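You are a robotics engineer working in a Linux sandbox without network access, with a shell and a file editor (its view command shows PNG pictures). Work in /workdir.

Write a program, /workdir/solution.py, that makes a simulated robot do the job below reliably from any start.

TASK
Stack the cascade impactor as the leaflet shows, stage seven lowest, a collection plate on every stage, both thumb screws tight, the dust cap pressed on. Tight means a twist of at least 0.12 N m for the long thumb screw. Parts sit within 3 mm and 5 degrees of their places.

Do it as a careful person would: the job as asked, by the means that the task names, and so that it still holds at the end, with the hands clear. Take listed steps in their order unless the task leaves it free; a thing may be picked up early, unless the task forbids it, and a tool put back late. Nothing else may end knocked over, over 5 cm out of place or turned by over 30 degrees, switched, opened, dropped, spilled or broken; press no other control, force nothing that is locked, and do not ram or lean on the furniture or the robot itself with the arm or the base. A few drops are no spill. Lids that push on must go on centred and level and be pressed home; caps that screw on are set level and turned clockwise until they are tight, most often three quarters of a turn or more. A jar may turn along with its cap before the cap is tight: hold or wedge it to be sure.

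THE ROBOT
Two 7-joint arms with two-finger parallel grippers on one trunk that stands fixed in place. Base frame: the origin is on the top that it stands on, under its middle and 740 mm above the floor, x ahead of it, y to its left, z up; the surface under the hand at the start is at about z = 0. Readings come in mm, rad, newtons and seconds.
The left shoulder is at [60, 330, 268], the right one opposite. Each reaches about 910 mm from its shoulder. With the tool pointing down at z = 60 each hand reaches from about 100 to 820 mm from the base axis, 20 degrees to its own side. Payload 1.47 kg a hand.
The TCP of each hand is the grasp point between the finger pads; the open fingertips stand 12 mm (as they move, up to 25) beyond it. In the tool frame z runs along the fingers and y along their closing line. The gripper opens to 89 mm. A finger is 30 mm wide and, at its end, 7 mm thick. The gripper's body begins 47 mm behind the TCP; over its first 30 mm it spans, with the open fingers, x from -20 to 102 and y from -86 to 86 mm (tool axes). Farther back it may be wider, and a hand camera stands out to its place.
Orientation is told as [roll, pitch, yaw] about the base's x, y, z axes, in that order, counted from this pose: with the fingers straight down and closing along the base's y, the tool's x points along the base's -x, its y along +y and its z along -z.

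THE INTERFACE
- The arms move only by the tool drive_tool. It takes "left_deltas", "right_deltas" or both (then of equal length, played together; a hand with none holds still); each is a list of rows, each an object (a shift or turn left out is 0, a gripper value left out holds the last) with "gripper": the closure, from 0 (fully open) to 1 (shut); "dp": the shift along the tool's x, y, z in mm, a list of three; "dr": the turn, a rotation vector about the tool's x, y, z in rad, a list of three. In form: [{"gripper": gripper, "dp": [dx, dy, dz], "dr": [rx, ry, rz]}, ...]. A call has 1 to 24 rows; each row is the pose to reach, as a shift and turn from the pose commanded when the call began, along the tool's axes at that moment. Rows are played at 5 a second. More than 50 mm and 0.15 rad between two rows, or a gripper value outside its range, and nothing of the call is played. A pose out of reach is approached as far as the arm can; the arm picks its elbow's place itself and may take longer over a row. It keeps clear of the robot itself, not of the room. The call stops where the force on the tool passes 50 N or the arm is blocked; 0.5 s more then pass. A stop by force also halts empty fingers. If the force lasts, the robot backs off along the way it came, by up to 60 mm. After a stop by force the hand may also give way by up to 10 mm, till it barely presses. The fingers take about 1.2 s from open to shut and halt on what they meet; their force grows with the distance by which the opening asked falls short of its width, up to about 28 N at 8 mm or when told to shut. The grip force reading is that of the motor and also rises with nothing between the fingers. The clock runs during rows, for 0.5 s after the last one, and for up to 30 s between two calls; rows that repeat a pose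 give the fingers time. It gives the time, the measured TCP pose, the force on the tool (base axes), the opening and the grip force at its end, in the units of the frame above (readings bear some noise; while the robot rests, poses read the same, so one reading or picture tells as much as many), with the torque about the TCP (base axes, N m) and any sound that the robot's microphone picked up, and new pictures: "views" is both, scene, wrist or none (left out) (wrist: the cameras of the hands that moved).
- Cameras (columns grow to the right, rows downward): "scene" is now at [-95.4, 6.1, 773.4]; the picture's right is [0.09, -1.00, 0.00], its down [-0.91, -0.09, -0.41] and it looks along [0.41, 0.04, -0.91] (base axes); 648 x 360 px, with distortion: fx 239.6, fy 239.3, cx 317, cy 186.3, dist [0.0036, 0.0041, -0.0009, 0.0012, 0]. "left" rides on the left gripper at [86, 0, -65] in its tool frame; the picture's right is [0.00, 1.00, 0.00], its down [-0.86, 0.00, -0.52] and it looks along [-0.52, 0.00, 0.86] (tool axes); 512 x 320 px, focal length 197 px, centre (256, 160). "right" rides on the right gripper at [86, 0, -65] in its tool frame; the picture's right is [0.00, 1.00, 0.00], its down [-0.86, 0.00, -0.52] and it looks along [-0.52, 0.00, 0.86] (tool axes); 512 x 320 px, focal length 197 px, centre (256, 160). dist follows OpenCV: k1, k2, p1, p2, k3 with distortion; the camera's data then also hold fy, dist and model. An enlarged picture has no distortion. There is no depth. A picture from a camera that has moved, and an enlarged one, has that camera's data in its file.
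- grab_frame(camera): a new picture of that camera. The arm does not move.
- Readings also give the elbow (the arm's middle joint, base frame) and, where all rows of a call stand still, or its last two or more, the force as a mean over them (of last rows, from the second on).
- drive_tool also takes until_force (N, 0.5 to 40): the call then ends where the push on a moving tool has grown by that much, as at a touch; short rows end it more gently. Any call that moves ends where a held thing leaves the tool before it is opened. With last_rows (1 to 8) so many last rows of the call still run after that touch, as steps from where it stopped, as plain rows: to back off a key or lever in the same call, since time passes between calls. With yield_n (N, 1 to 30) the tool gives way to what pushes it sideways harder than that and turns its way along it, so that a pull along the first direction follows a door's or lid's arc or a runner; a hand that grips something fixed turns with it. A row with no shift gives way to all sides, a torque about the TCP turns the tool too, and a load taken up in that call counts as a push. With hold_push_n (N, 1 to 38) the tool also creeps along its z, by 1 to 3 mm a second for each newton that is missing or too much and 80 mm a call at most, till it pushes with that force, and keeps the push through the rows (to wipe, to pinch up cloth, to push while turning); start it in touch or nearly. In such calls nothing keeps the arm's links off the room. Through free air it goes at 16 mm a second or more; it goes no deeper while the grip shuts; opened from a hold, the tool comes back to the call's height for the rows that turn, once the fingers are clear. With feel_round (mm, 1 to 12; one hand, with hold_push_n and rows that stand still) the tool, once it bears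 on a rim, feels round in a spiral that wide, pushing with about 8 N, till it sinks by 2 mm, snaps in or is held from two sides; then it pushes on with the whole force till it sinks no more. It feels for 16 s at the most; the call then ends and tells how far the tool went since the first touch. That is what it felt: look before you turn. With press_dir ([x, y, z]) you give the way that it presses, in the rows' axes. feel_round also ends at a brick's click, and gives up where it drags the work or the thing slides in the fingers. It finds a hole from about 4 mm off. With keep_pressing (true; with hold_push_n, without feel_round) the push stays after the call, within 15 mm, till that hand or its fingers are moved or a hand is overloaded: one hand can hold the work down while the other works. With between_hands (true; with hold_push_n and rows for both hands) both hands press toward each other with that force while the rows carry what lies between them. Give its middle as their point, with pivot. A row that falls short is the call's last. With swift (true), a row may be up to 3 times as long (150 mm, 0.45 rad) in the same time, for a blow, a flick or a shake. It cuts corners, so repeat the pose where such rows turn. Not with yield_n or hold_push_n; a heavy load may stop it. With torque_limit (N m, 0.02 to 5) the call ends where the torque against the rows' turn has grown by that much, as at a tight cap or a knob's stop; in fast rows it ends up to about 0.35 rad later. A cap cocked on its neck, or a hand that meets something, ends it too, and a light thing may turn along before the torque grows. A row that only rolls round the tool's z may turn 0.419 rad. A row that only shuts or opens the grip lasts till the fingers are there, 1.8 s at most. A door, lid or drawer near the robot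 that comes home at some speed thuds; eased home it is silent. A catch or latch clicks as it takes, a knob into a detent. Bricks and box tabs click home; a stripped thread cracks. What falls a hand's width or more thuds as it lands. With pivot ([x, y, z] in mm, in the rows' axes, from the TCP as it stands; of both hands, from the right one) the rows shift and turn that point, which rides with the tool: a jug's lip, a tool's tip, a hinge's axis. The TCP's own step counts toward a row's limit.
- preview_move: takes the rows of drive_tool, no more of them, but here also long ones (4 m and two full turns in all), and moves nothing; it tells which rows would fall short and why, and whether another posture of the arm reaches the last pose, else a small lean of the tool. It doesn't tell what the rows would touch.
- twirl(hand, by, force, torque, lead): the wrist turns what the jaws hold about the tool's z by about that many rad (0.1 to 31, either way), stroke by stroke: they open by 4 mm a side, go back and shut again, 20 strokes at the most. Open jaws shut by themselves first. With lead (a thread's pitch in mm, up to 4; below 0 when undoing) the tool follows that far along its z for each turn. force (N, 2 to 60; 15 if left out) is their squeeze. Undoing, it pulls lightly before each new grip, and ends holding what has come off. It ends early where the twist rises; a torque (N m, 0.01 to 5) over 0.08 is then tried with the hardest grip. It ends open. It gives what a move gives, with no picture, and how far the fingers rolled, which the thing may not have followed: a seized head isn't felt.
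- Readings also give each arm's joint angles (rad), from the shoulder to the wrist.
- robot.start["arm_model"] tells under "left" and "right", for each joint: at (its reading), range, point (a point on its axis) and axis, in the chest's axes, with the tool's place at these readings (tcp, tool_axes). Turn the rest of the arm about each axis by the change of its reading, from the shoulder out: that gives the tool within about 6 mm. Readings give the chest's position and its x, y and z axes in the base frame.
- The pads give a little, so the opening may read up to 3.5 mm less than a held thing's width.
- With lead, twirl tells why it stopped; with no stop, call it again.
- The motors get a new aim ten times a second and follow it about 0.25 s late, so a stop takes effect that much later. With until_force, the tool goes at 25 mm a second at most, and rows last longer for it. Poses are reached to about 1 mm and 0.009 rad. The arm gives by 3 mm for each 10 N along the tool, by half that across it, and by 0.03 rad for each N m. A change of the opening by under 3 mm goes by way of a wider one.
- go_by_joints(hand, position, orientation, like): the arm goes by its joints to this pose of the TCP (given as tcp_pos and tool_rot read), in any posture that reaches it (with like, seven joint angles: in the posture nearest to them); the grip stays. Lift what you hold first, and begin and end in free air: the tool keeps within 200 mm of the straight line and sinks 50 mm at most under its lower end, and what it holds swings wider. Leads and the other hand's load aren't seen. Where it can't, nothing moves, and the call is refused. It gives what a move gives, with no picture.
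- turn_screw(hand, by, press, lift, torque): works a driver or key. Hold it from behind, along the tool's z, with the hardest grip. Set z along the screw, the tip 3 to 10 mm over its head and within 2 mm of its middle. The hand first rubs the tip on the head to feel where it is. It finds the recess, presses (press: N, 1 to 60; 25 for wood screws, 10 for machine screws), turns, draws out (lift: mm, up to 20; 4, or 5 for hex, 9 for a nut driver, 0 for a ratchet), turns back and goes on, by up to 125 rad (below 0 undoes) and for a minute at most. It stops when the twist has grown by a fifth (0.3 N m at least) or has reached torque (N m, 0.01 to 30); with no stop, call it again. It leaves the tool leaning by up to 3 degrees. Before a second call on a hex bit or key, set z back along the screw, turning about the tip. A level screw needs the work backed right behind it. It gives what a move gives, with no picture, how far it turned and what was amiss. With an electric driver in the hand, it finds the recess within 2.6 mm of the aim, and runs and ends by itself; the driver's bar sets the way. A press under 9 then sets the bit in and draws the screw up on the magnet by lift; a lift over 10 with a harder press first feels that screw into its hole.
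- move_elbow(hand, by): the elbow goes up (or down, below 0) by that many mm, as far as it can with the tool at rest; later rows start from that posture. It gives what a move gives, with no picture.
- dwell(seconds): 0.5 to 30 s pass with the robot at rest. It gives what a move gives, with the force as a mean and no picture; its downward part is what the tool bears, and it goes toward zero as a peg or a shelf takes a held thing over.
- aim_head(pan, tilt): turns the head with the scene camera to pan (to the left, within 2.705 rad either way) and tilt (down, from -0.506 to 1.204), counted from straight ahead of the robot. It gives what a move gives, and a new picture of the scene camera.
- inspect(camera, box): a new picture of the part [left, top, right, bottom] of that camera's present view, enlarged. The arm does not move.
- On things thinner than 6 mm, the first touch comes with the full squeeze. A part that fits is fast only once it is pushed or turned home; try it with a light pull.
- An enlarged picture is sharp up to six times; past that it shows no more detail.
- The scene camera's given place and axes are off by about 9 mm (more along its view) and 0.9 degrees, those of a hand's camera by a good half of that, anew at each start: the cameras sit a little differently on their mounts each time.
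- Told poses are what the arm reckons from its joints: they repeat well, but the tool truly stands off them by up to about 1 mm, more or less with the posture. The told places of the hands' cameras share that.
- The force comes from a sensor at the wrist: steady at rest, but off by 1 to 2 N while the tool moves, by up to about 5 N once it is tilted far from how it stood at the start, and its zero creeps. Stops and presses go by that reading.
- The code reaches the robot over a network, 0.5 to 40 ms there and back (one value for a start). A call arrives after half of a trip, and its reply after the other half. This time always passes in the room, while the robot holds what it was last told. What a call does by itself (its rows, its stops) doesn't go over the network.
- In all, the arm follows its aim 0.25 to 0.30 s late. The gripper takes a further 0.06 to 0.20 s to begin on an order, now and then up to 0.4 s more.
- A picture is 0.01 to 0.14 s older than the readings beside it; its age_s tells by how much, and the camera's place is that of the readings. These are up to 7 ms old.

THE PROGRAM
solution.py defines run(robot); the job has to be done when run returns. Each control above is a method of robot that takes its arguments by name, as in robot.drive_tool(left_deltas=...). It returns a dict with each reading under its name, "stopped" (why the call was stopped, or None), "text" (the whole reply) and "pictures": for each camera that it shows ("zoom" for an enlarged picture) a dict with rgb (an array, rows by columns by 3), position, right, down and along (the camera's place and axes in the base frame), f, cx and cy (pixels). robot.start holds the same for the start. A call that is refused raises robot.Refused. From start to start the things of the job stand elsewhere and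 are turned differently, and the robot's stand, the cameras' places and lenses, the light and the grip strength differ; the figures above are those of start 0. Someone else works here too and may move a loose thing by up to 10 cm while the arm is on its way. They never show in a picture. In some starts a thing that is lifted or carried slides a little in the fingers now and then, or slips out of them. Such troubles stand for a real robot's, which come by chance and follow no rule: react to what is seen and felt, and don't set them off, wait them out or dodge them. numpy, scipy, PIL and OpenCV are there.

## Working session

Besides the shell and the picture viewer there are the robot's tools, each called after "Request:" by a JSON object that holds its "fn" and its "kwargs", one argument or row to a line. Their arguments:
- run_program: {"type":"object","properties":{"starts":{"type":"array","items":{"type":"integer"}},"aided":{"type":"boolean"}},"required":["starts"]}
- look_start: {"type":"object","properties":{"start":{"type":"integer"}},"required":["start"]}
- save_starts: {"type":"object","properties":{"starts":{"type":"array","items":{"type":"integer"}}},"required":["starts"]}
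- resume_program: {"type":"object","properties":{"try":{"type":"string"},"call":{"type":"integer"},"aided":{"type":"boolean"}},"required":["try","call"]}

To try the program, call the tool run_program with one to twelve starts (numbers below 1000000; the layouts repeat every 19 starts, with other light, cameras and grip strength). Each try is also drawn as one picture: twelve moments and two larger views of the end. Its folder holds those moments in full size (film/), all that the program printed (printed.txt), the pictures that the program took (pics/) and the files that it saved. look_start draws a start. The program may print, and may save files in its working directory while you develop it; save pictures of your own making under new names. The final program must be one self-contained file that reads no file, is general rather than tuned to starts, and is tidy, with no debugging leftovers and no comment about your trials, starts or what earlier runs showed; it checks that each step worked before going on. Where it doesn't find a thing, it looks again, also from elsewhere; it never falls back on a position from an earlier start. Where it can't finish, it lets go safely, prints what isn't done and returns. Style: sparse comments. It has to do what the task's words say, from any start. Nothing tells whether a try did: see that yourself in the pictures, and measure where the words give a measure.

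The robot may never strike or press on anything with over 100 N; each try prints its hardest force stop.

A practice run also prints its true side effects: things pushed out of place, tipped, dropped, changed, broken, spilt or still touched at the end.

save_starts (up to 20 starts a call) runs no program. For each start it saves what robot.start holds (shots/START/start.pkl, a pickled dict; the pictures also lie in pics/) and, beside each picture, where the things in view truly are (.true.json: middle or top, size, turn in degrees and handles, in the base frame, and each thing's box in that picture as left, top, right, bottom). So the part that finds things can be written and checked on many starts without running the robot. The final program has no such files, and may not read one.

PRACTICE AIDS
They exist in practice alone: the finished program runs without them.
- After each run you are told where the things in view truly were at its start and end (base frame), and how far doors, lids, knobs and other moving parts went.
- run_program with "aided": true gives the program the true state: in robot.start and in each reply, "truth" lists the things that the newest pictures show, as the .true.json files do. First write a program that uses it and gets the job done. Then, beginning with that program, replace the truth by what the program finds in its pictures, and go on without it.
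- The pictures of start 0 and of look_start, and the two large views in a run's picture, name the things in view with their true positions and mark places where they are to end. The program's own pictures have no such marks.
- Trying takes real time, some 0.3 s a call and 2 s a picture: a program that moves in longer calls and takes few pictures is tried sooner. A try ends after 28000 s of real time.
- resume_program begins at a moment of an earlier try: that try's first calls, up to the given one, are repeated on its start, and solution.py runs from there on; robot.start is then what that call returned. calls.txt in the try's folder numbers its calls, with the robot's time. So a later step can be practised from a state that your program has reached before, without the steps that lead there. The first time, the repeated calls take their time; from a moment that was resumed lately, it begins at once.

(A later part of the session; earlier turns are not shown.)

```bash
cd /workdir; cat src/g_job.py
```

```text
# ---------------------------------------------------------------- the job

STACKED = ['filter'] + [name for colour in STAGE_ORDER for name in (f'{colour} stage', 'plate')] + ['cone']
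TIGHT = 0.18
BASE_SHIFT = 43.0
YOKE_TOP = SEAT_HEIGHT + len(STAGE_ORDER) * STAGE_PITCH + CONE_SHOULDER + YOKE.height
SCREW_START, SCREW_HOME, CAP_DEPTH = 71.0, 65.3, 11.0


def kind_of(name):
    return {'filter': FILTER, 'plate': PLATE, 'cone': CONE}.get(name, STAGE)


def limited(vector, length):
    return unit(vector) * min(norm(vector), length)


class Job(Handling):
    @property
    def base(self):
        return self.find('base')[0]

    def stacked(self, kind):
        return [thing for thing in self.stack if thing.kind is kind]

    def seat(self):
        """The middle of the shoulder on which the next stage rests."""
        stages = self.stacked(STAGE)
        return stages[-1].at + STAGE_PITCH * UP if stages else self.base.at + SEAT_HEIGHT * UP

    def locate(self, arm, outline, at, yaw=0.0, slack=8, sweep=0.0, depth=1.5):
        """The place and turn of an outline on the stack, whose height is known."""
        view = arm.close_up(at + outline[:, 0] @ turn(2, yaw).T, slack + 3)
        found, axes, score = view.fit(outline, at, turn(2, yaw), slack, depth, (0, 0, sweep))
        DEBUG('locate', at, found - at, round(yaw_of(axes) - wrap(yaw), 3), score)
        if score < 0.18:
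            raise Trouble('the stack is not as it should be')
        return found, yaw_of(axes)

    def locate_seat(self, arm):
        at = self.locate(arm, spigot(0), self.seat(), slack=8 if self.stack else 25)[0]
        if not self.stacked(STAGE):
            self.base.at[:2], self.base.rough = at[:2], False
        return at

    def fetch(self, name, kind, goal, yaws=lambda: YAWS, lift=HOVER):
        """Brings a part over its place, handing it on by way of the table where one grasp cannot do it."""
        for _ in range(3):
            placers = self.placers(kind, goal(), yaws(), lift)
            arm = next((arm for arm in self.arms if arm.load), None) or self.pick(name, placers)
            extra = min([cost for (taker, lean), cost in placers.items()
                         if taker is arm and abs(lean - arm.load.lean) < 0.1], default=np.inf)
            direct = kind is SCREW or extra <= RELAY_COST + 2 * arm.load.thing.relayed
            for _ in range(4 * int(direct)):
                way = self.plan_release([arm], arm.load, goal(), yaws(), lift)
                if way and self.approach(way):
                    DEBUG('over', arm.hand, round(arm.load.lean, 2), 'cost %.2f' % way.cost, way.postures[0])
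                    return arm, yaw_of(way.axes)
            self.set_aside(arm, self.placers(kind, goal(), yaws(), lift) if direct else placers)
        raise Trouble(f'the {name} could not be brought to its place')

    def site_cost(self, at):
        """How hard it is to work on a stack at this place."""
        base, here = self.base, self.base.at
        base.at = at
        ways = [self.plan_release(self.arms, ideal_load(STAGE, 0), at + z * UP, YAWS[::2]) for z in (34, 90, 125, 160)]
        ways += [self.plan_grasp(Thing(SCREW, self.post(side) + SCREW_HOME * UP), self.arms) for side in (1, -1)]
        base.at = here
        return np.mean([min(way.cost, 3) if way else 3 for way in ways])

    def ease_base(self):
        """Slides the base a little way off an arm's column, where it stands too near to be worked on."""
        if self.base.relayed or min(apart(self.base.at, shoulder(hand)) for hand in SIDE) > 150:
            return

        def planner():
            ways = [self.plan_grasp(Thing(STAGE, self.seat() - STAGE_PITCH * UP), self.arms, lean)
                    for leans in LEANS for lean in leans]
            return min(filter(None, ways), key=lambda way: way.cost, default=None)

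        for _ in range(3):
            way = self.reach(planner, STAGE.width + FINGER_GAP)
            arm = way.arm
            self.scan(arm.picture(), False)
            self.locate_seat(arm)
            base, boss = self.base, Thing(STAGE, self.seat() - STAGE_PITCH * UP)
            rim = base.at + rectangle(85, 45, 5)[:, 0] @ turn(2, base.yaw).T
            tcp, blocks = grasp_pose(STAGE, boss.at, way.axes), self.blocks(base)
            shifts = [by for by in BASE_SHIFT * heading(YAWS) if block_distance(rim + by, blocks).min() > 8
                      and hand_fits(way.tool, tcp + by, tcp + by + HOVER * UP, way.axes, blocks, 4)]
            by = min([np.zeros(3)] + shifts, key=lambda shift: self.site_cost(base.at + shift))
            DEBUG('ease', base.at, by, arm.hand, way.cost, way.axes[2, 0])
            if not by.any():
                return
            if arm.reaches(tcp + by, way.axes) and self.grasp(arm, boss, way.axes):
                base.relayed, start = True, arm.pose[0]
                arm.shift(by, step=3, until_force=25)
                base.at = base.at + (arm.pose[0] - start) * [1, 1, 0]
                arm.grip(STAGE.width + FINGER_GAP)
                arm.shift(HOVER * UP, step=15)
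                self.locate_seat(arm)
                base.yaw = self.locate(arm, FOOTPRINT, base.at, base.yaw, 3, 0.3)[1]
                return
            self.failed_ways.append(way)

    def prepare(self):
        if self.cells is None:
            self.survey()
        for arm in self.arms:
            with suppress(Blocked):
                if not arm.calibrated:
                    self.calibrate(arm)
        with suppress(Blocked):
            self.ease_base()

    def make_way(self):
        """Moves parts off that the growing stack would hem in."""
        for level, name in enumerate(STACKED + ['yoke', 'cap']):
            things = [t for t in self.named(name) if apart(t.at, self.base.at) < 150 and not t.relayed]
            if not things or name == 'plate' or level <= len(self.stack):
                continue
            thing, fixtures = things[0], self.fixtures
            height = SEAT_HEIGHT + level * STAGE_PITCH / 2 if name in STACKED else YOKE_TOP + 20
            self.fixtures = fixtures + [block(self.base.at, height, 31)]
            if thing.kind is CAP:
                self.fixtures.append(block(self.base.at, height, 3, (74, 16), self.base.yaw))
            later = [self.plan_grasp(thing, self.arms, lean) for lean in (0.0, -0.2)]
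            self.fixtures = fixtures
            now = self.plan_grasp(thing, self.arms)
            hemmed_in = now and all(not way or way.cost > now.cost + 1.3 for way in later)
            if hemmed_in and len(self.free_spots(thing.kind, [now.arm])) > 2:
                DEBUG('make way', name, now.cost, [way and way.cost for way in later])
                placers = self.placers(thing.kind, self.base.at + 160 * UP, YAWS, HOVER)
                self.set_aside(self.pick(name, {}), placers)

    def stack_part(self, name):
        kind = kind_of(name)
        if kind is STAGE:
            self.make_way()
        inlay = kind in (PLATE, FILTER)
        rest = LUG_HEIGHT * UP * inlay
        arm, yaw = self.fetch(name, kind, lambda: self.seat() + rest)
        for _ in range(4):
            self.check_load(arm)
            self.look_past_load(arm)
            goal = self.locate_seat(arm) + rest
            # the play of each joint is used to keep the stack plumb
            plumb = limited((self.base.at - goal) * [0.7, 0.7, 0], 0 if inlay else 0.45)
            gap = self.lower(arm, goal + plumb, yaw, 5 if inlay else 8)
            DEBUG('placed', name, 'gap', gap, arm.read('force'), arm.pose[0] + arm.pose[1] @ arm.load.at - goal, 'drift', (goal - self.base.at)[:2])
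            if gap > (2.2 if inlay else 3):
                arm.shift((HOVER - gap) * UP, step=15)
                continue
            thing = self.let_go(arm)
            at = self.locate(arm, kind.outline, goal)[0]
            if apart(at, goal) < 1.7:
                thing.at = np.r_[at[:2], (self.seat() + rest)[2]]
                return self.stack.append(thing)
            thing.at = at + 2 * UP
            if not self.take(arm, thing, arm.aim[1]):
                break
        raise Trouble(f'the {name} does not go into its seat')

    def look_past_load(self, arm):
        """Where the load hides what is below it, shifts the hand along its closing line to the freer side."""
        if arm.load.thing.kind is YOKE or arm.load.lean > 0.1:
            tcp, axes = arm.aim
            places = tcp + np.outer([85, -85, 60, -60], axes[:, 1])
            q, reached = follow(arm.hand, np.array([arm.joints] * 4), places, axes)
            costs = np.where(reached, crowding(self.space(arm).clearance(q)), np.inf) + awkwardness(q) + [0, 0, 1, 1]
            if costs.min() < np.inf:
                arm.move(places[costs.argmin()])

    def fit_yoke(self):
        base, cone = self.base, self.stacked(CONE)[0]
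        arm, yaw = self.fetch('yoke', YOKE, lambda: cone.at + CONE_SHOULDER * UP, lambda: base.yaw + YAWS[::12])
        for _ in range(4):
            self.look_past_load(arm)
            self.check_load(arm)
            goal = self.locate(arm, CONE.outline, cone.at)[0] + CONE_SHOULDER * UP
            foot, base.yaw = self.locate(arm, FOOTPRINT, base.at, base.yaw, 3, 0.12)
            base.at[:2], cone.at[:2] = foot[:2], goal[:2]
            yaw += wrap(base.yaw - yaw, np.pi)
            gap = self.lower(arm, goal, yaw, 33)
            DEBUG('placed yoke gap', gap, arm.read('force'), arm.pose[0] + arm.pose[1] @ arm.load.at - goal, 'drift', (goal - base.at)[:2])
            if gap < 5:
                yoke = self.let_go(arm)
                yoke.at = cone.at + CONE_SHOULDER * UP
                yoke.yaw = self.locate(arm, YOKE.outline, yoke.at, base.yaw, 3, 0.12)[1]
                return self.stack.append(yoke)
            arm.shift((HOVER - gap) * UP, step=8)
        raise Trouble('the yoke does not go over the tube')

    def post(self, side):
        return self.base.at + side * POST_SPAN * heading(self.base.yaw)

    def yoke_slope(self, arm, side):
        """How far the yoke's end at this side is tipped down."""
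        yoke = self.stacked(YOKE)[0]
        view = arm.close_up(yoke.at + YOKE.outline[:, 0] @ turn(2, yoke.yaw).T)
        at, axes, score = view.fit(YOKE.outline, yoke.at, turn(2, yoke.yaw), 3, 0, (0, 0.12, 0.12))
        DEBUG('yoke', at - yoke.at, round(yaw_of(axes) - wrap(yoke.yaw), 3), round(-side * axes[2, 0], 3), score)
        yoke.yaw = yaw_of(axes)
        return -side * axes[2, 0]

    def enter_yoke(self, arm, side, yaw):
        """Threads the held screw through the yoke, which would tip unfelt if the tip missed the hole."""
        yoke = self.stacked(YOKE)[0]
        for nudge in (0, 0, 0.7, -0.7, 1.4, -1.4):
            self.check_load(arm)
            level = self.yoke_slope(arm, side)
            hole = yoke.at + side * POST_SPAN * heading(yoke.yaw) + YOKE.height * UP
            arm.move(*arm.load.tool_pose(hole + 24 * UP, yaw), step=10)
            view = arm.close_up(hole, 15)
            self.check_tip(arm, view, 4)
            hole, _, score = view.fit(YOKE_HOLE, hole, np.eye(3), 5, pivot=np.zeros(3))
            DEBUG('hole', hole, score)
            if score < 0.2:
                continue
            aim = hole + nudge * heading(yaw)
            arm.move(*arm.load.tool_pose(aim + 2.5 * UP, yaw), step=5)
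            arm.settle(arm.load.at, aim, 0.2)
            if arm.shift(-6.5 * UP, step=0.8, until_force=3) and self.yoke_slope(arm, side) - level < 0.045:
                if arm.shift(-25 * UP, step=2, until_force=3):
                    return hole
            arm.move(arm.load.tool_pose(aim + 30 * UP, yaw)[0], step=3)
        raise Trouble('the screw does not go through the yoke')

    def insert_screw(self, side):
        arm, yaw = self.fetch('screw', SCREW, lambda: self.post(side) + SCREW_HOME * UP, lift=170)
        hole = self.enter_yoke(arm, side, yaw)
        along = heading(self.base.yaw)
        slant = (self.post(side) - hole) @ along
        post = self.post(side) - (slant - np.clip(slant, -1.5, 1.5)) * along
        arm.move(arm.load.tool_pose(post + (YOKE_TOP - 45) * UP, yaw)[0], step=4, until_force=3)
        for aim in [post, *(post + 2.5 * heading(YAWS[::6]))]:
            if arm.move(arm.load.tool_pose(aim + (POST_HEIGHT + 4) * UP, yaw)[0], step=5, until_force=4):
                arm.shift(-14 * UP, step=1, until_force=4)
            DEBUG('post', arm.height_over(post), arm.read('force'))
            if abs(arm.height_over(post) - SCREW_START + 0.5) < 2.6:
                break
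            arm.shift(max(POST_HEIGHT + 4 - arm.height_over(post), 3) * UP, step=3)
        else:
            raise Trouble('the screw does not find its post')
        self.stack.append(Thing(SCREW, np.r_[hole[:2], SCREW_START]))
        self.let_go(arm, 80)

    def screw_at(self, side):
        return min(self.stacked(SCREW), key=lambda thing: apart(thing.at, self.post(side)))

    def reach_knob(self, screw):
        """Puts open fingers round a knob; gives the arm and the angles between which its hand can roll."""
        way = self.reach(lambda: self.plan_grasp(screw, self.arms), SCREW.width + FINGER_GAP)
        arm = way.arm
        view = arm.close_up(screw.at + SCREW.outline[:, 0], SCREW.border)
        seen = examine(view, SCREW, screw.at, 10)
        DEBUG('knob', arm.hand, screw.at, seen and (seen.at, seen.score), arm.joints)
        if seen and apart(seen.at, screw.at) < 5:
            screw.at = seen.at
        tcp = grasp_pose(SCREW, screw.at, DOWN)
        if not (arm.move(tcp + 20 * UP, step=15) and arm.move(tcp, step=4, until_force=5)):
            raise Trouble('the knob is not where it should be')
        arm.settle(np.zeros(3), tcp, 0.5)
        angles, sign = np.linspace(-2.8, 2.8, 57), joint_signs(arm.hand)[6]
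        clear = self.space(arm, screw).clearance(np.c_[np.tile(arm.joints[:6], (57, 1)), sign * angles]) > 3
        now = np.argmin(np.abs(angles - sign * arm.joints[6]))
        ends = []
        for onward in (-1, 1):
            free = angles[now::onward][np.logical_and.accumulate(clear[now::onward])]
            ends.append(next((end for end in free[::-4] if arm.can_play(arm.roll_rows(end + 0.1 * onward))), angles[now]))
        DEBUG('roll range', ends)
        if ends[1] - ends[0] < 1:
            self.failed_ways.append(way)
            raise Trouble('no room to turn the knob')
        return arm, *ends

    def run_down(self, side):
        """Spins a screw in with long, light strokes until it is nearly home."""
        screw = self.screw_at(side)
        arm, first, last = self.reach_knob(screw)
        while screw.at[2] > SCREW_HOME + 0.5:
            stroke = min(last - first, (screw.at[2] - SCREW_HOME - 0.3) / THREAD_PITCH * 2 * np.pi)
            arm.roll(first, SCREW.width + 8)
            if not arm.roll(first + stroke, SCREW.width - 3, torque_limit=0.08):
                break
            screw.at[2] -= stroke / (2 * np.pi) * THREAD_PITCH
            arm.grip(SCREW.width + 8)
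            arm.shift(-stroke / (2 * np.pi) * THREAD_PITCH * UP)
        DEBUG('run down to', screw.at[2])
        arm.grip(SCREW.width + FINGER_GAP)
        arm.shift(80 * UP, step=15)

    def tighten(self, side):
        screw = self.screw_at(side)
        arm, first, last = self.reach_knob(screw)
        tcp, turned, tight = arm.aim[0], 0, False
        while turned < 45 and not tight:
            arm.move(tcp)
            arm.roll(first + 0.3, SCREW.width + 8)
            tight = arm.twirl(last - first - 0.5, TIGHT if turned < 20 else 0.8 * TIGHT)
            turned += last - first - 0.5
        arm.grip(SCREW.width + FINGER_GAP)
        arm.shift(50 * UP, step=15)
        screw.at[2] = SCREW_HOME
        proud = self.touch_top(arm, screw.at + SCREW.height * UP)
        screw.at[2] += np.clip(proud, 0, SCREW_START - SCREW_HOME)
        DEBUG('tight', tight, turned, 'proud', proud)
        arm.shift(70 * UP, step=15)
        if not tight or proud > 2.5:
            raise Trouble('the screw is not tight')

    def touch_top(self, arm, top):
        """Touches a part with the shut fingers, and tells how much higher it is than it should be."""
        tcp = top + fingertip(4) * UP
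        arm.grip(4)
        if arm.move(tcp + 25 * UP, step=15) and arm.move(tcp + 7 * UP, step=5, until_force=3):
            arm.shift(-12 * UP, step=0.8, until_force=3)
        return arm.pose[0][2] - tcp[2]

    def put_cap(self):
        cone = self.stacked(CONE)[0]
        arm, yaw = self.fetch('cap', CAP, lambda: cone.at + (CONE.height - CAP_DEPTH) * UP)
        for _ in range(4):
            self.check_load(arm)
            self.look_past_load(arm)
            goal = self.locate(arm, TUBE_TOP, cone.at + CONE.height * UP, depth=0)[0] - CAP_DEPTH * UP
            gap = self.lower(arm, goal, yaw, CAP_DEPTH + 3)
            DEBUG('cap', gap, arm.read('force'))
            if gap < CAP_DEPTH / 2:
                cap = self.let_go(arm)
                cap.at = goal
                return self.stack.append(cap)
            arm.shift((HOVER - gap) * UP, step=15)
        raise Trouble('the cap does not go over the tube')

    def press_cap(self):
        cap = self.stacked(CAP)[0]
        arm = self.reach(lambda: self.plan_grasp(cap, self.arms), 50).arm
        top = self.locate(arm, CAP.outline, cap.at, depth=0)[0] + CAP.height * UP
        if self.touch_top(arm, top) < CAP_DEPTH / 2:
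            arm.drive([{}] * 10, hold_push_n=22)
        proud, push = arm.pose[0][2] - fingertip(4) - top[2], arm.read('force')[2]
        DEBUG('pressed', proud, arm.read('force'))
        arm.shift(HOVER * UP, step=15)
        if abs(proud) > 3 or push < 15:
            raise Trouble('the cap is not home')

    def review_stack(self, name):
        """Looks whether the stack is still in its place, and whether the next part has come to lie on it."""
        arms = [arm for arm in self.arms if arm.calibrated and not arm.load]
        if not arms:
            return
        base, cones = self.base, self.stacked(CONE)
        crown, top = (TUBE_TOP, cones[0].at + CONE.height * UP) if cones else (spigot(0), self.seat())
        poses = [(top + 150 * UP, down(yaw, lean), -lean) for yaw in YAWS for lean in (0, -0.2)]
        arm = self.reach(lambda: self.plan(arms, poses, hand_spheres(60), 0), 60).arm
        whole = np.vstack([crown + np.outer([1, 0, 0], top[2] * UP), FOOTPRINT])
        view = arm.picture()
        fits = [view.fit(whole, base.at + by, turn(2, base.yaw), 16, 0, (0, 0, 0.5))
                for by in grid(*[np.arange(-105, 106, 30)] * 2, [0])]
        unmoved = view.fit(whole, base.at, turn(2, base.yaw), 6, 0, (0, 0, 0.05))
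        for at, axes, _ in [unmoved] + sorted(fits, key=lambda fit: -fit[2])[:2]:
            at = at + top[2] * UP
            seen, _, score = arm.close_up(at + crown[:, 0]).fit(crown, at, np.eye(3), 6, 1.5)
            DEBUG('review', top, seen, base.yaw, yaw_of(axes), score)
            if score > 0.33:
                twist = wrap(yaw_of(axes) - base.yaw)
                for thing in self.stack + [base] if apart(seen, top) > 3 else []:
                    thing.at, thing.yaw = np.r_[seen[:2], top[2]] + turn(2, twist) @ (thing.at - top), thing.yaw + twist
                break
        self.scan(view, False)
        if name in STACKED:
            kind = kind_of(name)
            at = self.seat() + 3 * UP
            seen = examine(arm.close_up(at + kind.outline[:, 0], 25), kind, at, 20, 2)
            DEBUG('on top', seen and (seen.name, seen.at, seen.score))
            if seen and seen.name == name and seen.score > 0.3:
                seen.relayed = True
                self.things.append(seen)

    def free_hands(self, keep=None):
        """Lifts the hands clear, and puts down what they still hold."""
        for arm in self.arms:
            arm.aim = arm.pose
            if arm.load and arm.call('dwell', seconds=1.5) and not arm.holds():
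                arm.load = None
                self.doubt(arm.pose[0])
            if not arm.load and arm.opening < 30:
                arm.grip(min(arm.read('grip_width') + FINGER_GAP, FULL_OPENING))
            for _ in range(5):
                if self.space(arm).clearance(arm.joints)[0] < 10 and arm.pose[0][2] < 400 or arm.pose[0][2] < 130:
                    arm.shift(45 * UP, step=5)
        for arm in self.arms:
            if arm.load and arm.load.thing.kind is not keep:
                self.set_aside(arm, {})

    def attempt(self, name, step):
        done, self.failed_ways = len(self.stack), []
        for trial in range(6):
            try:
                if trial:
                    self.free_hands(keep=SCREW)
                    with suppress(Blocked):
                        self.review_stack(name)
                return len(self.stack) > done or step()
            except Trouble as trouble:
                print(f'{name}: {trouble}')
                DEBUG('TROUBLE', name, trouble)
        raise Trouble('gave up after six attempts')

    def give_up(self):
        try:
            self.free_hands()
        except Trouble:
            for arm in self.arms:
                if arm.load:
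                    arm.load = None
                    arm.shift(-arm.pose[0][2] * UP, step=5, until_force=3)
                    arm.grip(FULL_OPENING)
                    arm.shift(HOVER * UP)

    def steps(self):
        steps = [('survey', self.prepare)] + [(name, partial(self.stack_part, name)) for name in STACKED]
        steps.append(('yoke', self.fit_yoke))
        for side in (1, -1):
            steps += [('screw', partial(self.insert_screw, side)), ('screwing in', partial(self.run_down, side))]
        steps += [('tightening', partial(self.tighten, side)) for side in (-1, 1)]
        return steps + [('cap', self.put_cap), ('pressing the cap', self.press_cap)]


def run(robot):
    job = Job(robot)
    steps = job.steps()
    try:
        while steps:
            job.attempt(*steps[0])
            del steps[0]
            DEBUG(_state(job))
        print('The impactor is assembled.')
    except Trouble as trouble:
        print(f"Stopped: {trouble}. Not done: {', '.join(name for name, _ in steps)}.")
        job.give_up()
```

```bash
cd /workdir; cat src/f_handling.py
```

```text
# ---------------------------------------------------------------- taking parts up and setting them down

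YAWS = np.arange(24) * np.pi / 12
LEANS = ([0.0], [-0.2, 0.25], [-0.4, 0.5, 0.75])
FINGER_GAP = 11.0
RELAY_COST = 0.8


def grasp_pose(kind, at, axes):
    """The TCP for a grasp; leaning fingers take the part near their lower corner."""
    dip = axes[2, 0]
    contact = np.array([-np.clip(40 * dip, -8, 8), 0, fingertip(kind.width)])
    return at + (kind.bite + 5 * abs(dip)) * UP - axes @ contact


def lean_cost(lean):
    return abs(lean) + 0.4 * (abs(lean) > 0.1) + 0.15 * (lean > 0.1)


def grasp_poses(thing, lean):
    yaws = thing.yaw + np.array([0, np.pi]) if thing.kind is YOKE else YAWS
    return [(grasp_pose(thing.kind, thing.at, axes), axes, lean_cost(lean)) for axes in down(yaws, lean)]


def fingers_for(kind):
    return hand_spheres(kind.width + FINGER_GAP, kind.width)


def ideal_load(kind, lean):
    at, axes = np.zeros(3), down(0, lean)
    return Load(Thing(kind, at), (grasp_pose(kind, at, axes), axes), at, np.eye(3))


def yaw_of(axes):
    return bearing(axes[:, 1]) - np.pi / 2


class Handling(Bench):
    def calibrate(self, arm):
        """Finds how the camera sits on the hand by looking at one part from several sides."""
        marks = [thing for thing in self.things if thing.kind not in (BASE, YOKE)]
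        for mark in sorted(marks, key=lambda t: abs(apart(t.at, shoulder(arm.hand)) - 380) - 300 * (t.kind is STAGE)):
            outward = bearing(mark.at - shoulder(arm.hand)) + np.pi
            tcp = mark.at + (mark.kind.height + 130) * UP
            ways = [self.plan([arm], [(tcp, down(outward + twist), 0)], arm.spheres(), 90) for twist in (-1.7, 0, 1.7)]
            if all(way and way.cost < 1 for way in ways):
                break
        else:
            raise Blocked(f'nothing to calibrate the {arm.hand} camera on')
        top = mark.kind.height * UP
        sightings = []
        for way in ways:
            for q in way.postures[[-1, 0]] if self.approach(way) else []:
                self.go(arm, q)
                view = arm.close_up(mark.at + mark.kind.outline[:, 0], 28 + mark.kind.border)
                seen = examine(view, mark.kind, mark.at, 30, 30)
                if seen:
                    at = view.fit(seen.kind.outline, seen.at, np.eye(3), 2, 6)[0]
                    sightings.append((view.told, (at + top - view.position) @ view.axes))
                    mark.at[:2] = np.mean([told.position + told.axes @ point for told, point in sightings], 0)[:2]

        def misfit(x):
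            rows = [x[:3] / [6, 6, 12], x[3:6] / 0.012, [(x[8] - mark.at[2] - top[2]) / 0.5]]
            for told, point in sightings:
                view = arm.mounted(told, x[:6])
                expected = (x[6:] - view.position) @ view.axes
                rows += [(expected[:2] / expected[2] * point[2] - point[:2]) / 0.12, [expected[2] - point[2]]]
            return np.concatenate(rows)

        fit = least_squares(misfit, np.r_[arm.mount, mark.at + top], loss='soft_l1', x_scale='jac')
        DEBUG('calib', arm.hand, mark.name, len(sightings), fit.x[:3], fit.x[3:6] * 1000, fit.x[6:], fit.fun[7:])
        if len(sightings) < 5 or np.any(np.sort(np.abs(fit.fun[7:]))[-2:] > [6, 12]):
            self.doubt(mark.at)
            self.failed_ways += ways
            raise Trouble(f'the {arm.hand} camera could not be calibrated')
        arm.mount, arm.calibrated = fit.x[:6], True

    def reach(self, planner, opening):
        """Brings an empty hand to the top of a way that the planner gives, and gives that way."""
        for way in filter(None, (planner() for _ in range(5))):
            if not way.arm.calibrated:
                self.calibrate(way.arm)
            elif way.arm.grip(opening) and self.approach(way):
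                return way
        raise Blocked('no hand gets there')

    def doubt(self, at):
        self.unseen = np.maximum(self.unseen, 20 * np.exp(-(apart(self.cells, at) / 110) ** 2))

    def find(self, name):
        for look in range(8):
            if self.named(name):
                return self.named(name)
            if look == 2:
                for arm in self.arms:
                    with suppress(Blocked):
                        self.withdraw(arm)
                self.unseen = np.maximum(self.unseen, 1)
                self.scan(self.overview(0.0)[1], True)
            else:
                self.look_elsewhere()
        raise Trouble(f'the {name} is nowhere to be seen')

    def plan_grasp(self, thing, arms, lean=0.0):
        lift = 80 if thing.kind is SCREW else HOVER
        return self.plan(arms, grasp_poses(thing, lean), fingers_for(thing.kind), lift, thing)

    def plan_release(self, arms, load, at, yaws, lift=HOVER):
        poses = [(*load.tool_pose(at, yaw), lean_cost(load.lean)) for yaw in yaws]
        return self.plan(arms, poses, fingers_for(load.thing.kind), lift, raised=8)

    def placers(self, kind, goal, yaws, lift):
        """The (arm, lean) grasps with which a part can be put in its place, the best first, with their extra cost."""
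        costs = {}
        for leans in LEANS:
            for arm, lean in product(self.arms, leans):
                way = self.plan_release([arm], ideal_load(kind, lean), goal, yaws, lift)
                if way and not (kind is SCREW and lean > 0.3):
                    costs[arm, lean] = way.cost
            if kind is not SCREW and min(costs.values(), default=9) < 1.4:
                break
        if not costs:
            raise Blocked(f'no hand gets at the place of the {kind.name}')
        return {grasp: costs[grasp] - min(costs.values()) for grasp in sorted(costs, key=costs.get)}

    def choose(self, things, placers):
        """The part to take and the way to it, by a grasp that can also place it where possible."""
        best, choice = np.inf, None
        for leans, thing in product(LEANS, things):
            relay = np.inf if thing.kind is SCREW else RELAY_COST + 2 * thing.relayed
            for arm, lean in product(self.arms, leans):
                onward = min(placers.get((arm, lean), np.inf), relay)
                way = onward + lean_cost(lean) + 0.3 < best and self.plan_grasp(thing, [arm], lean)
                if way and way.cost + onward < best:
                    best, choice = way.cost + onward, (thing, way)
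            if best < 1.4 + lean_cost(leans[0]) - any(lean for _, lean in list(placers)[:1]):
                break
        if not choice:
            raise Blocked(f'no hand gets at the {things[0].name}')
        return choice

    def pick(self, name, placers):
        """Takes a part up, and gives the arm that holds it."""
        for _ in range(9):
            base = self.find('base')[0]
            things = sorted(self.find(name), key=lambda t: (not t.relayed, apart(t.at, base.at)))
            thing, way = self.choose(things, placers)
            arm, kind, planned = way.arm, thing.kind, thing.at.copy()
            if not arm.calibrated:
                self.calibrate(arm)
                continue
            arm.grip(max(kind.width + FINGER_GAP, 50))
            if not self.approach(way):
                continue
            self.scan(arm.picture(), False)
            thing = min(self.named(name) or [thing], key=lambda t: apart(t.at, planned))
            if apart(thing.at, planned) > 25:
                continue
            slack = 22 if thing.rough else 8
            view = arm.close_up(thing.at + kind.outline[:, 0] @ turn(2, thing.yaw).T, slack + kind.border)
            seen = examine(view, kind, thing.at, slack, 4, thing.yaw)
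            DEBUG('seen', name, arm.hand, planned, seen and (seen.name, seen.at, round(seen.score, 2)), 'cost %.2f' % way.cost, way.postures[0])
            if not seen or not seen.resembles(thing):
                self.things = [t for t in self.things if t is not thing]
                self.doubt(planned)
                continue
            top = seen.at + kind.height * UP
            seen.at = view.on_plane(view.pixels(top), planned[2] + kind.height) - kind.height * UP
            self.note(seen)
            if thing in self.things:
                self.things[self.things.index(thing)] = seen
            if seen.name == name:
                if self.take(arm, seen, way.axes):
                    return arm
                self.failed_ways.append(way)
        raise Trouble(f'the {name} could not be taken up')

    def grasp(self, arm, thing, axes):
        """Shuts the fingers on a part that stands below the hand; goes back up if that does not work."""
        kind = thing.kind
        tcp, rise = grasp_pose(kind, thing.at, axes), way_up(thing, axes)
        above = tcp + (arm.aim[0] - tcp)[2] * rise
        if not hand_fits(fingers_for(kind), tcp, above, axes, self.blocks(thing), -1):
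            return False
        if not (arm.reaches(tcp, axes) and arm.move(above, axes)):
            return False
        arm.grip(kind.width + FINGER_GAP)
        there = arm.move(tcp + 45 * rise, step=20) and arm.move(tcp, step=5, until_force=5)
        if there:
            arm.settle(np.zeros(3), tcp, 0.8, level=True)
        width = arm.grip(0) if there else 0
        DEBUG('grip', there, width, arm.read('finger_force'), arm.read('force'), arm.pose[0] - tcp)
        if -4.5 < width - kind.width < 1.5:
            return True
        arm.grip(kind.width + FINGER_GAP)
        arm.move(above)
        return False

    def take(self, arm, thing, axes):
        """Grasps a part and lifts it; tells whether that worked."""
        if thing.kind is YOKE:
            axes = turn(2, wrap(thing.yaw - yaw_of(axes), np.pi)) @ axes
        height = arm.aim[0][2]
        if not self.grasp(arm, thing, axes):
            return False
        self.things = [other for other in self.things if other is not thing]
        arm.load = Load(thing, arm.pose, thing.at, turn(2, yaw_of(axes)))
        arm.load.at[1], arm.load.axes = 0, axes.T @ turn(2, yaw_of(axes))
        arm.shift((height - arm.aim[0][2]) * way_up(thing, axes), step=12)
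        return True

    def check_load(self, arm):
        """Measures how the part sits in the fingers."""
        load, kind = arm.load, arm.load.thing.kind
        if not arm.holds():
            raise Dropped(f'the {load.thing.name} has slipped out')
        tcp, axes = arm.pose
        view = arm.close_up(tcp + (load.at + kind.outline[:, 0] @ load.axes.T) @ axes.T, kind.border + 3)
        tcp, axes = view.tool
        at, turned, score = view.fit(kind.outline, tcp + axes @ load.at, axes @ load.axes, (14, 1.5), 8)
        tipped = view.fit(kind.outline, at, turned, (3, 0.5), 4, (0, 0.3, 0))
        DEBUG('load', load.at, (at - tcp) @ axes, round(score, 2), (tipped[0] - tcp) @ axes, rotvec(turned.T @ tipped[1])[1].round(3), round(tipped[2], 2))
        if kind is not SCREW and tipped[2] > 1.15 * score and norm(rotvec(turned.T @ tipped[1])) > 0.03:
            at, turned, score = tipped
        if score < 0.15:
            raise Trouble(f'the {load.thing.name} sits badly in the fingers')
        arm.load = Load(load.thing, view.tool, at, turned)
        if kind is SCREW:
            self.check_tip(arm, arm.close_up(at, 30), 22)

    def check_tip(self, arm, view, slack):
        """Measures how the held screw slants."""
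        tcp, axes = view.tool
        at, turned = tcp + axes @ arm.load.at, axes @ arm.load.axes
        tip, _, score = view.fit(SCREW_TIP, at, turned, slack, pivot=np.zeros(3))
        DEBUG('tip', (tip - tcp) @ axes, score)
        if score < 0.2:
            raise Trouble('the screw sits badly in the fingers')
        knob = at + SCREW.height * turned[:, 2]
        up = unit(knob - tip)
        arm.load = Load(arm.load.thing, view.tool, knob - SCREW.height * up, spin(np.cross(turned[:, 2], up)) @ turned)

    def lower(self, arm, goal, yaw, entry, force=5.0):
        """Lowers the load until it touches, and tells how far above the goal that is."""
        tcp, axes = arm.load.tool_pose(goal, yaw)
        if not (arm.move(np.r_[tcp[:2], arm.aim[0][2]], axes) and arm.move(tcp + (entry + 22) * UP, step=15)):
            raise Trouble(f'the way down with the {arm.load.thing.name} was cut short')
        if arm.move(tcp + entry * UP, step=4, until_force=force):
            arm.settle(arm.load.at, goal)
            arm.shift(-(entry + 4) * UP, step=0.8, until_force=force)
        return arm.height_over(goal)

    def let_go(self, arm, rise=HOVER):
        thing, arm.load = arm.load.thing, None
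        arm.grip(thing.kind.width + FINGER_GAP)
        arm.shift(rise * UP, step=15)
        return thing

    def room(self, kind, spots, yaws):
        """The gap round a part that is set down at each of these spots with each of these turns."""
        along = np.unique(np.linspace(-0.55, 0.55, 5) * (kind.length - kind.width))
        points = spots[..., None, None, :] + heading(yaws)[:, None] * along[:, None] - 20 * UP
        return block_distance(points, self.blocks()).min(-1) - kind.width / 2

    def free_spots(self, kind, arms):
        hull = cv2.convexHull(np.array(self.on_table)[:, :2].astype(np.float32))
        cells = grid(np.arange(100, 650, 12.0), np.arange(-650, 651, 12.0), [0.0])
        cells = cells[[cv2.pointPolygonTest(hull, tuple(cell[:2]), False) > 0 for cell in cells]]
        cells = cells[apart(cells, self.named('base')[0].at) > 120]
        room = self.room(kind, cells, YAWS[:12 if kind is YOKE else 1]).max(1)
        from_tall = block_distance(cells + 70 * UP, [b for b in self.blocks() if b[-1] > 70])
        strain = sum(np.maximum(np.abs(apart(cells, shoulder(arm.hand)) - 400) - 120, 0) for arm in arms)
        merit = np.minimum(room, 35) + np.minimum(from_tall, 140) / 2 - strain / 4 - apart(cells, arms[0].pose[0]) / 50
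        return distinct(cells[room > 10][np.argsort(-merit[room > 10])], 40, 10)

    def plan_put_down(self, arm, spot):
        kind = arm.load.thing.kind
        yaws = YAWS + wrap(arm.load.thing.yaw, YAWS[1])
        return self.plan_release([arm], arm.load, spot, yaws if kind is SCREW else yaws[self.room(kind, spot, yaws) > 8])

    def good_spots(self, arm, placers):
        """Spots for the load, first those from which one of these grasps takes it on easily."""
        thing, grasps, spare = arm.load.thing, list(placers.items())[:3], []
        for spot in self.free_spots(thing.kind, [arm] + [taker for (taker, _), _ in grasps[:1]]):
            way = self.plan_put_down(arm, spot)
            if way:
                there = Thing(thing.kind, spot, yaw_of(way.axes))
                onward = [(self.plan_grasp(there, [taker], lean), extra - lean_cost(lean))
                          for (taker, lean), extra in grasps]
                cost = min((grasp.cost + extra if grasp else np.inf for grasp, extra in onward), default=0)
                cost += way.cost - lean_cost(arm.load.lean)
                if cost < 1.5:
                    yield spot
                else:
                    spare.append((cost, spot))
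        yield from (spot for _, spot in sorted(spare, key=lambda entry: entry[0])[:4])
        yield thing.at * [1, 1, 0]

    def set_aside(self, arm, placers):
        thing = arm.load.thing
        for spot in [thing.at] * 3 if thing.kind is SCREW else self.good_spots(arm, placers):
            way = self.plan_put_down(arm, spot)
            if not way or not self.approach(way):
                continue
            self.scan(arm.picture(), False)
            if thing.kind is not SCREW and self.room(thing.kind, spot, np.array([yaw_of(way.axes)])) < 4:
                continue
            self.check_load(arm)
            gap = self.lower(arm, spot, yaw_of(way.axes), STAND_HEIGHT if thing.kind is SCREW else 4)
            DEBUG('aside', spot, gap, way.cost)
            if gap > 4:
                arm.shift((HOVER - gap) * UP)
                continue
            self.let_go(arm)
            thing.at, thing.yaw, thing.relayed = spot.copy(), yaw_of(way.axes), True
            self.things.append(thing)
            return
        raise Blocked(f'no free spot for the {thing.name}')
```

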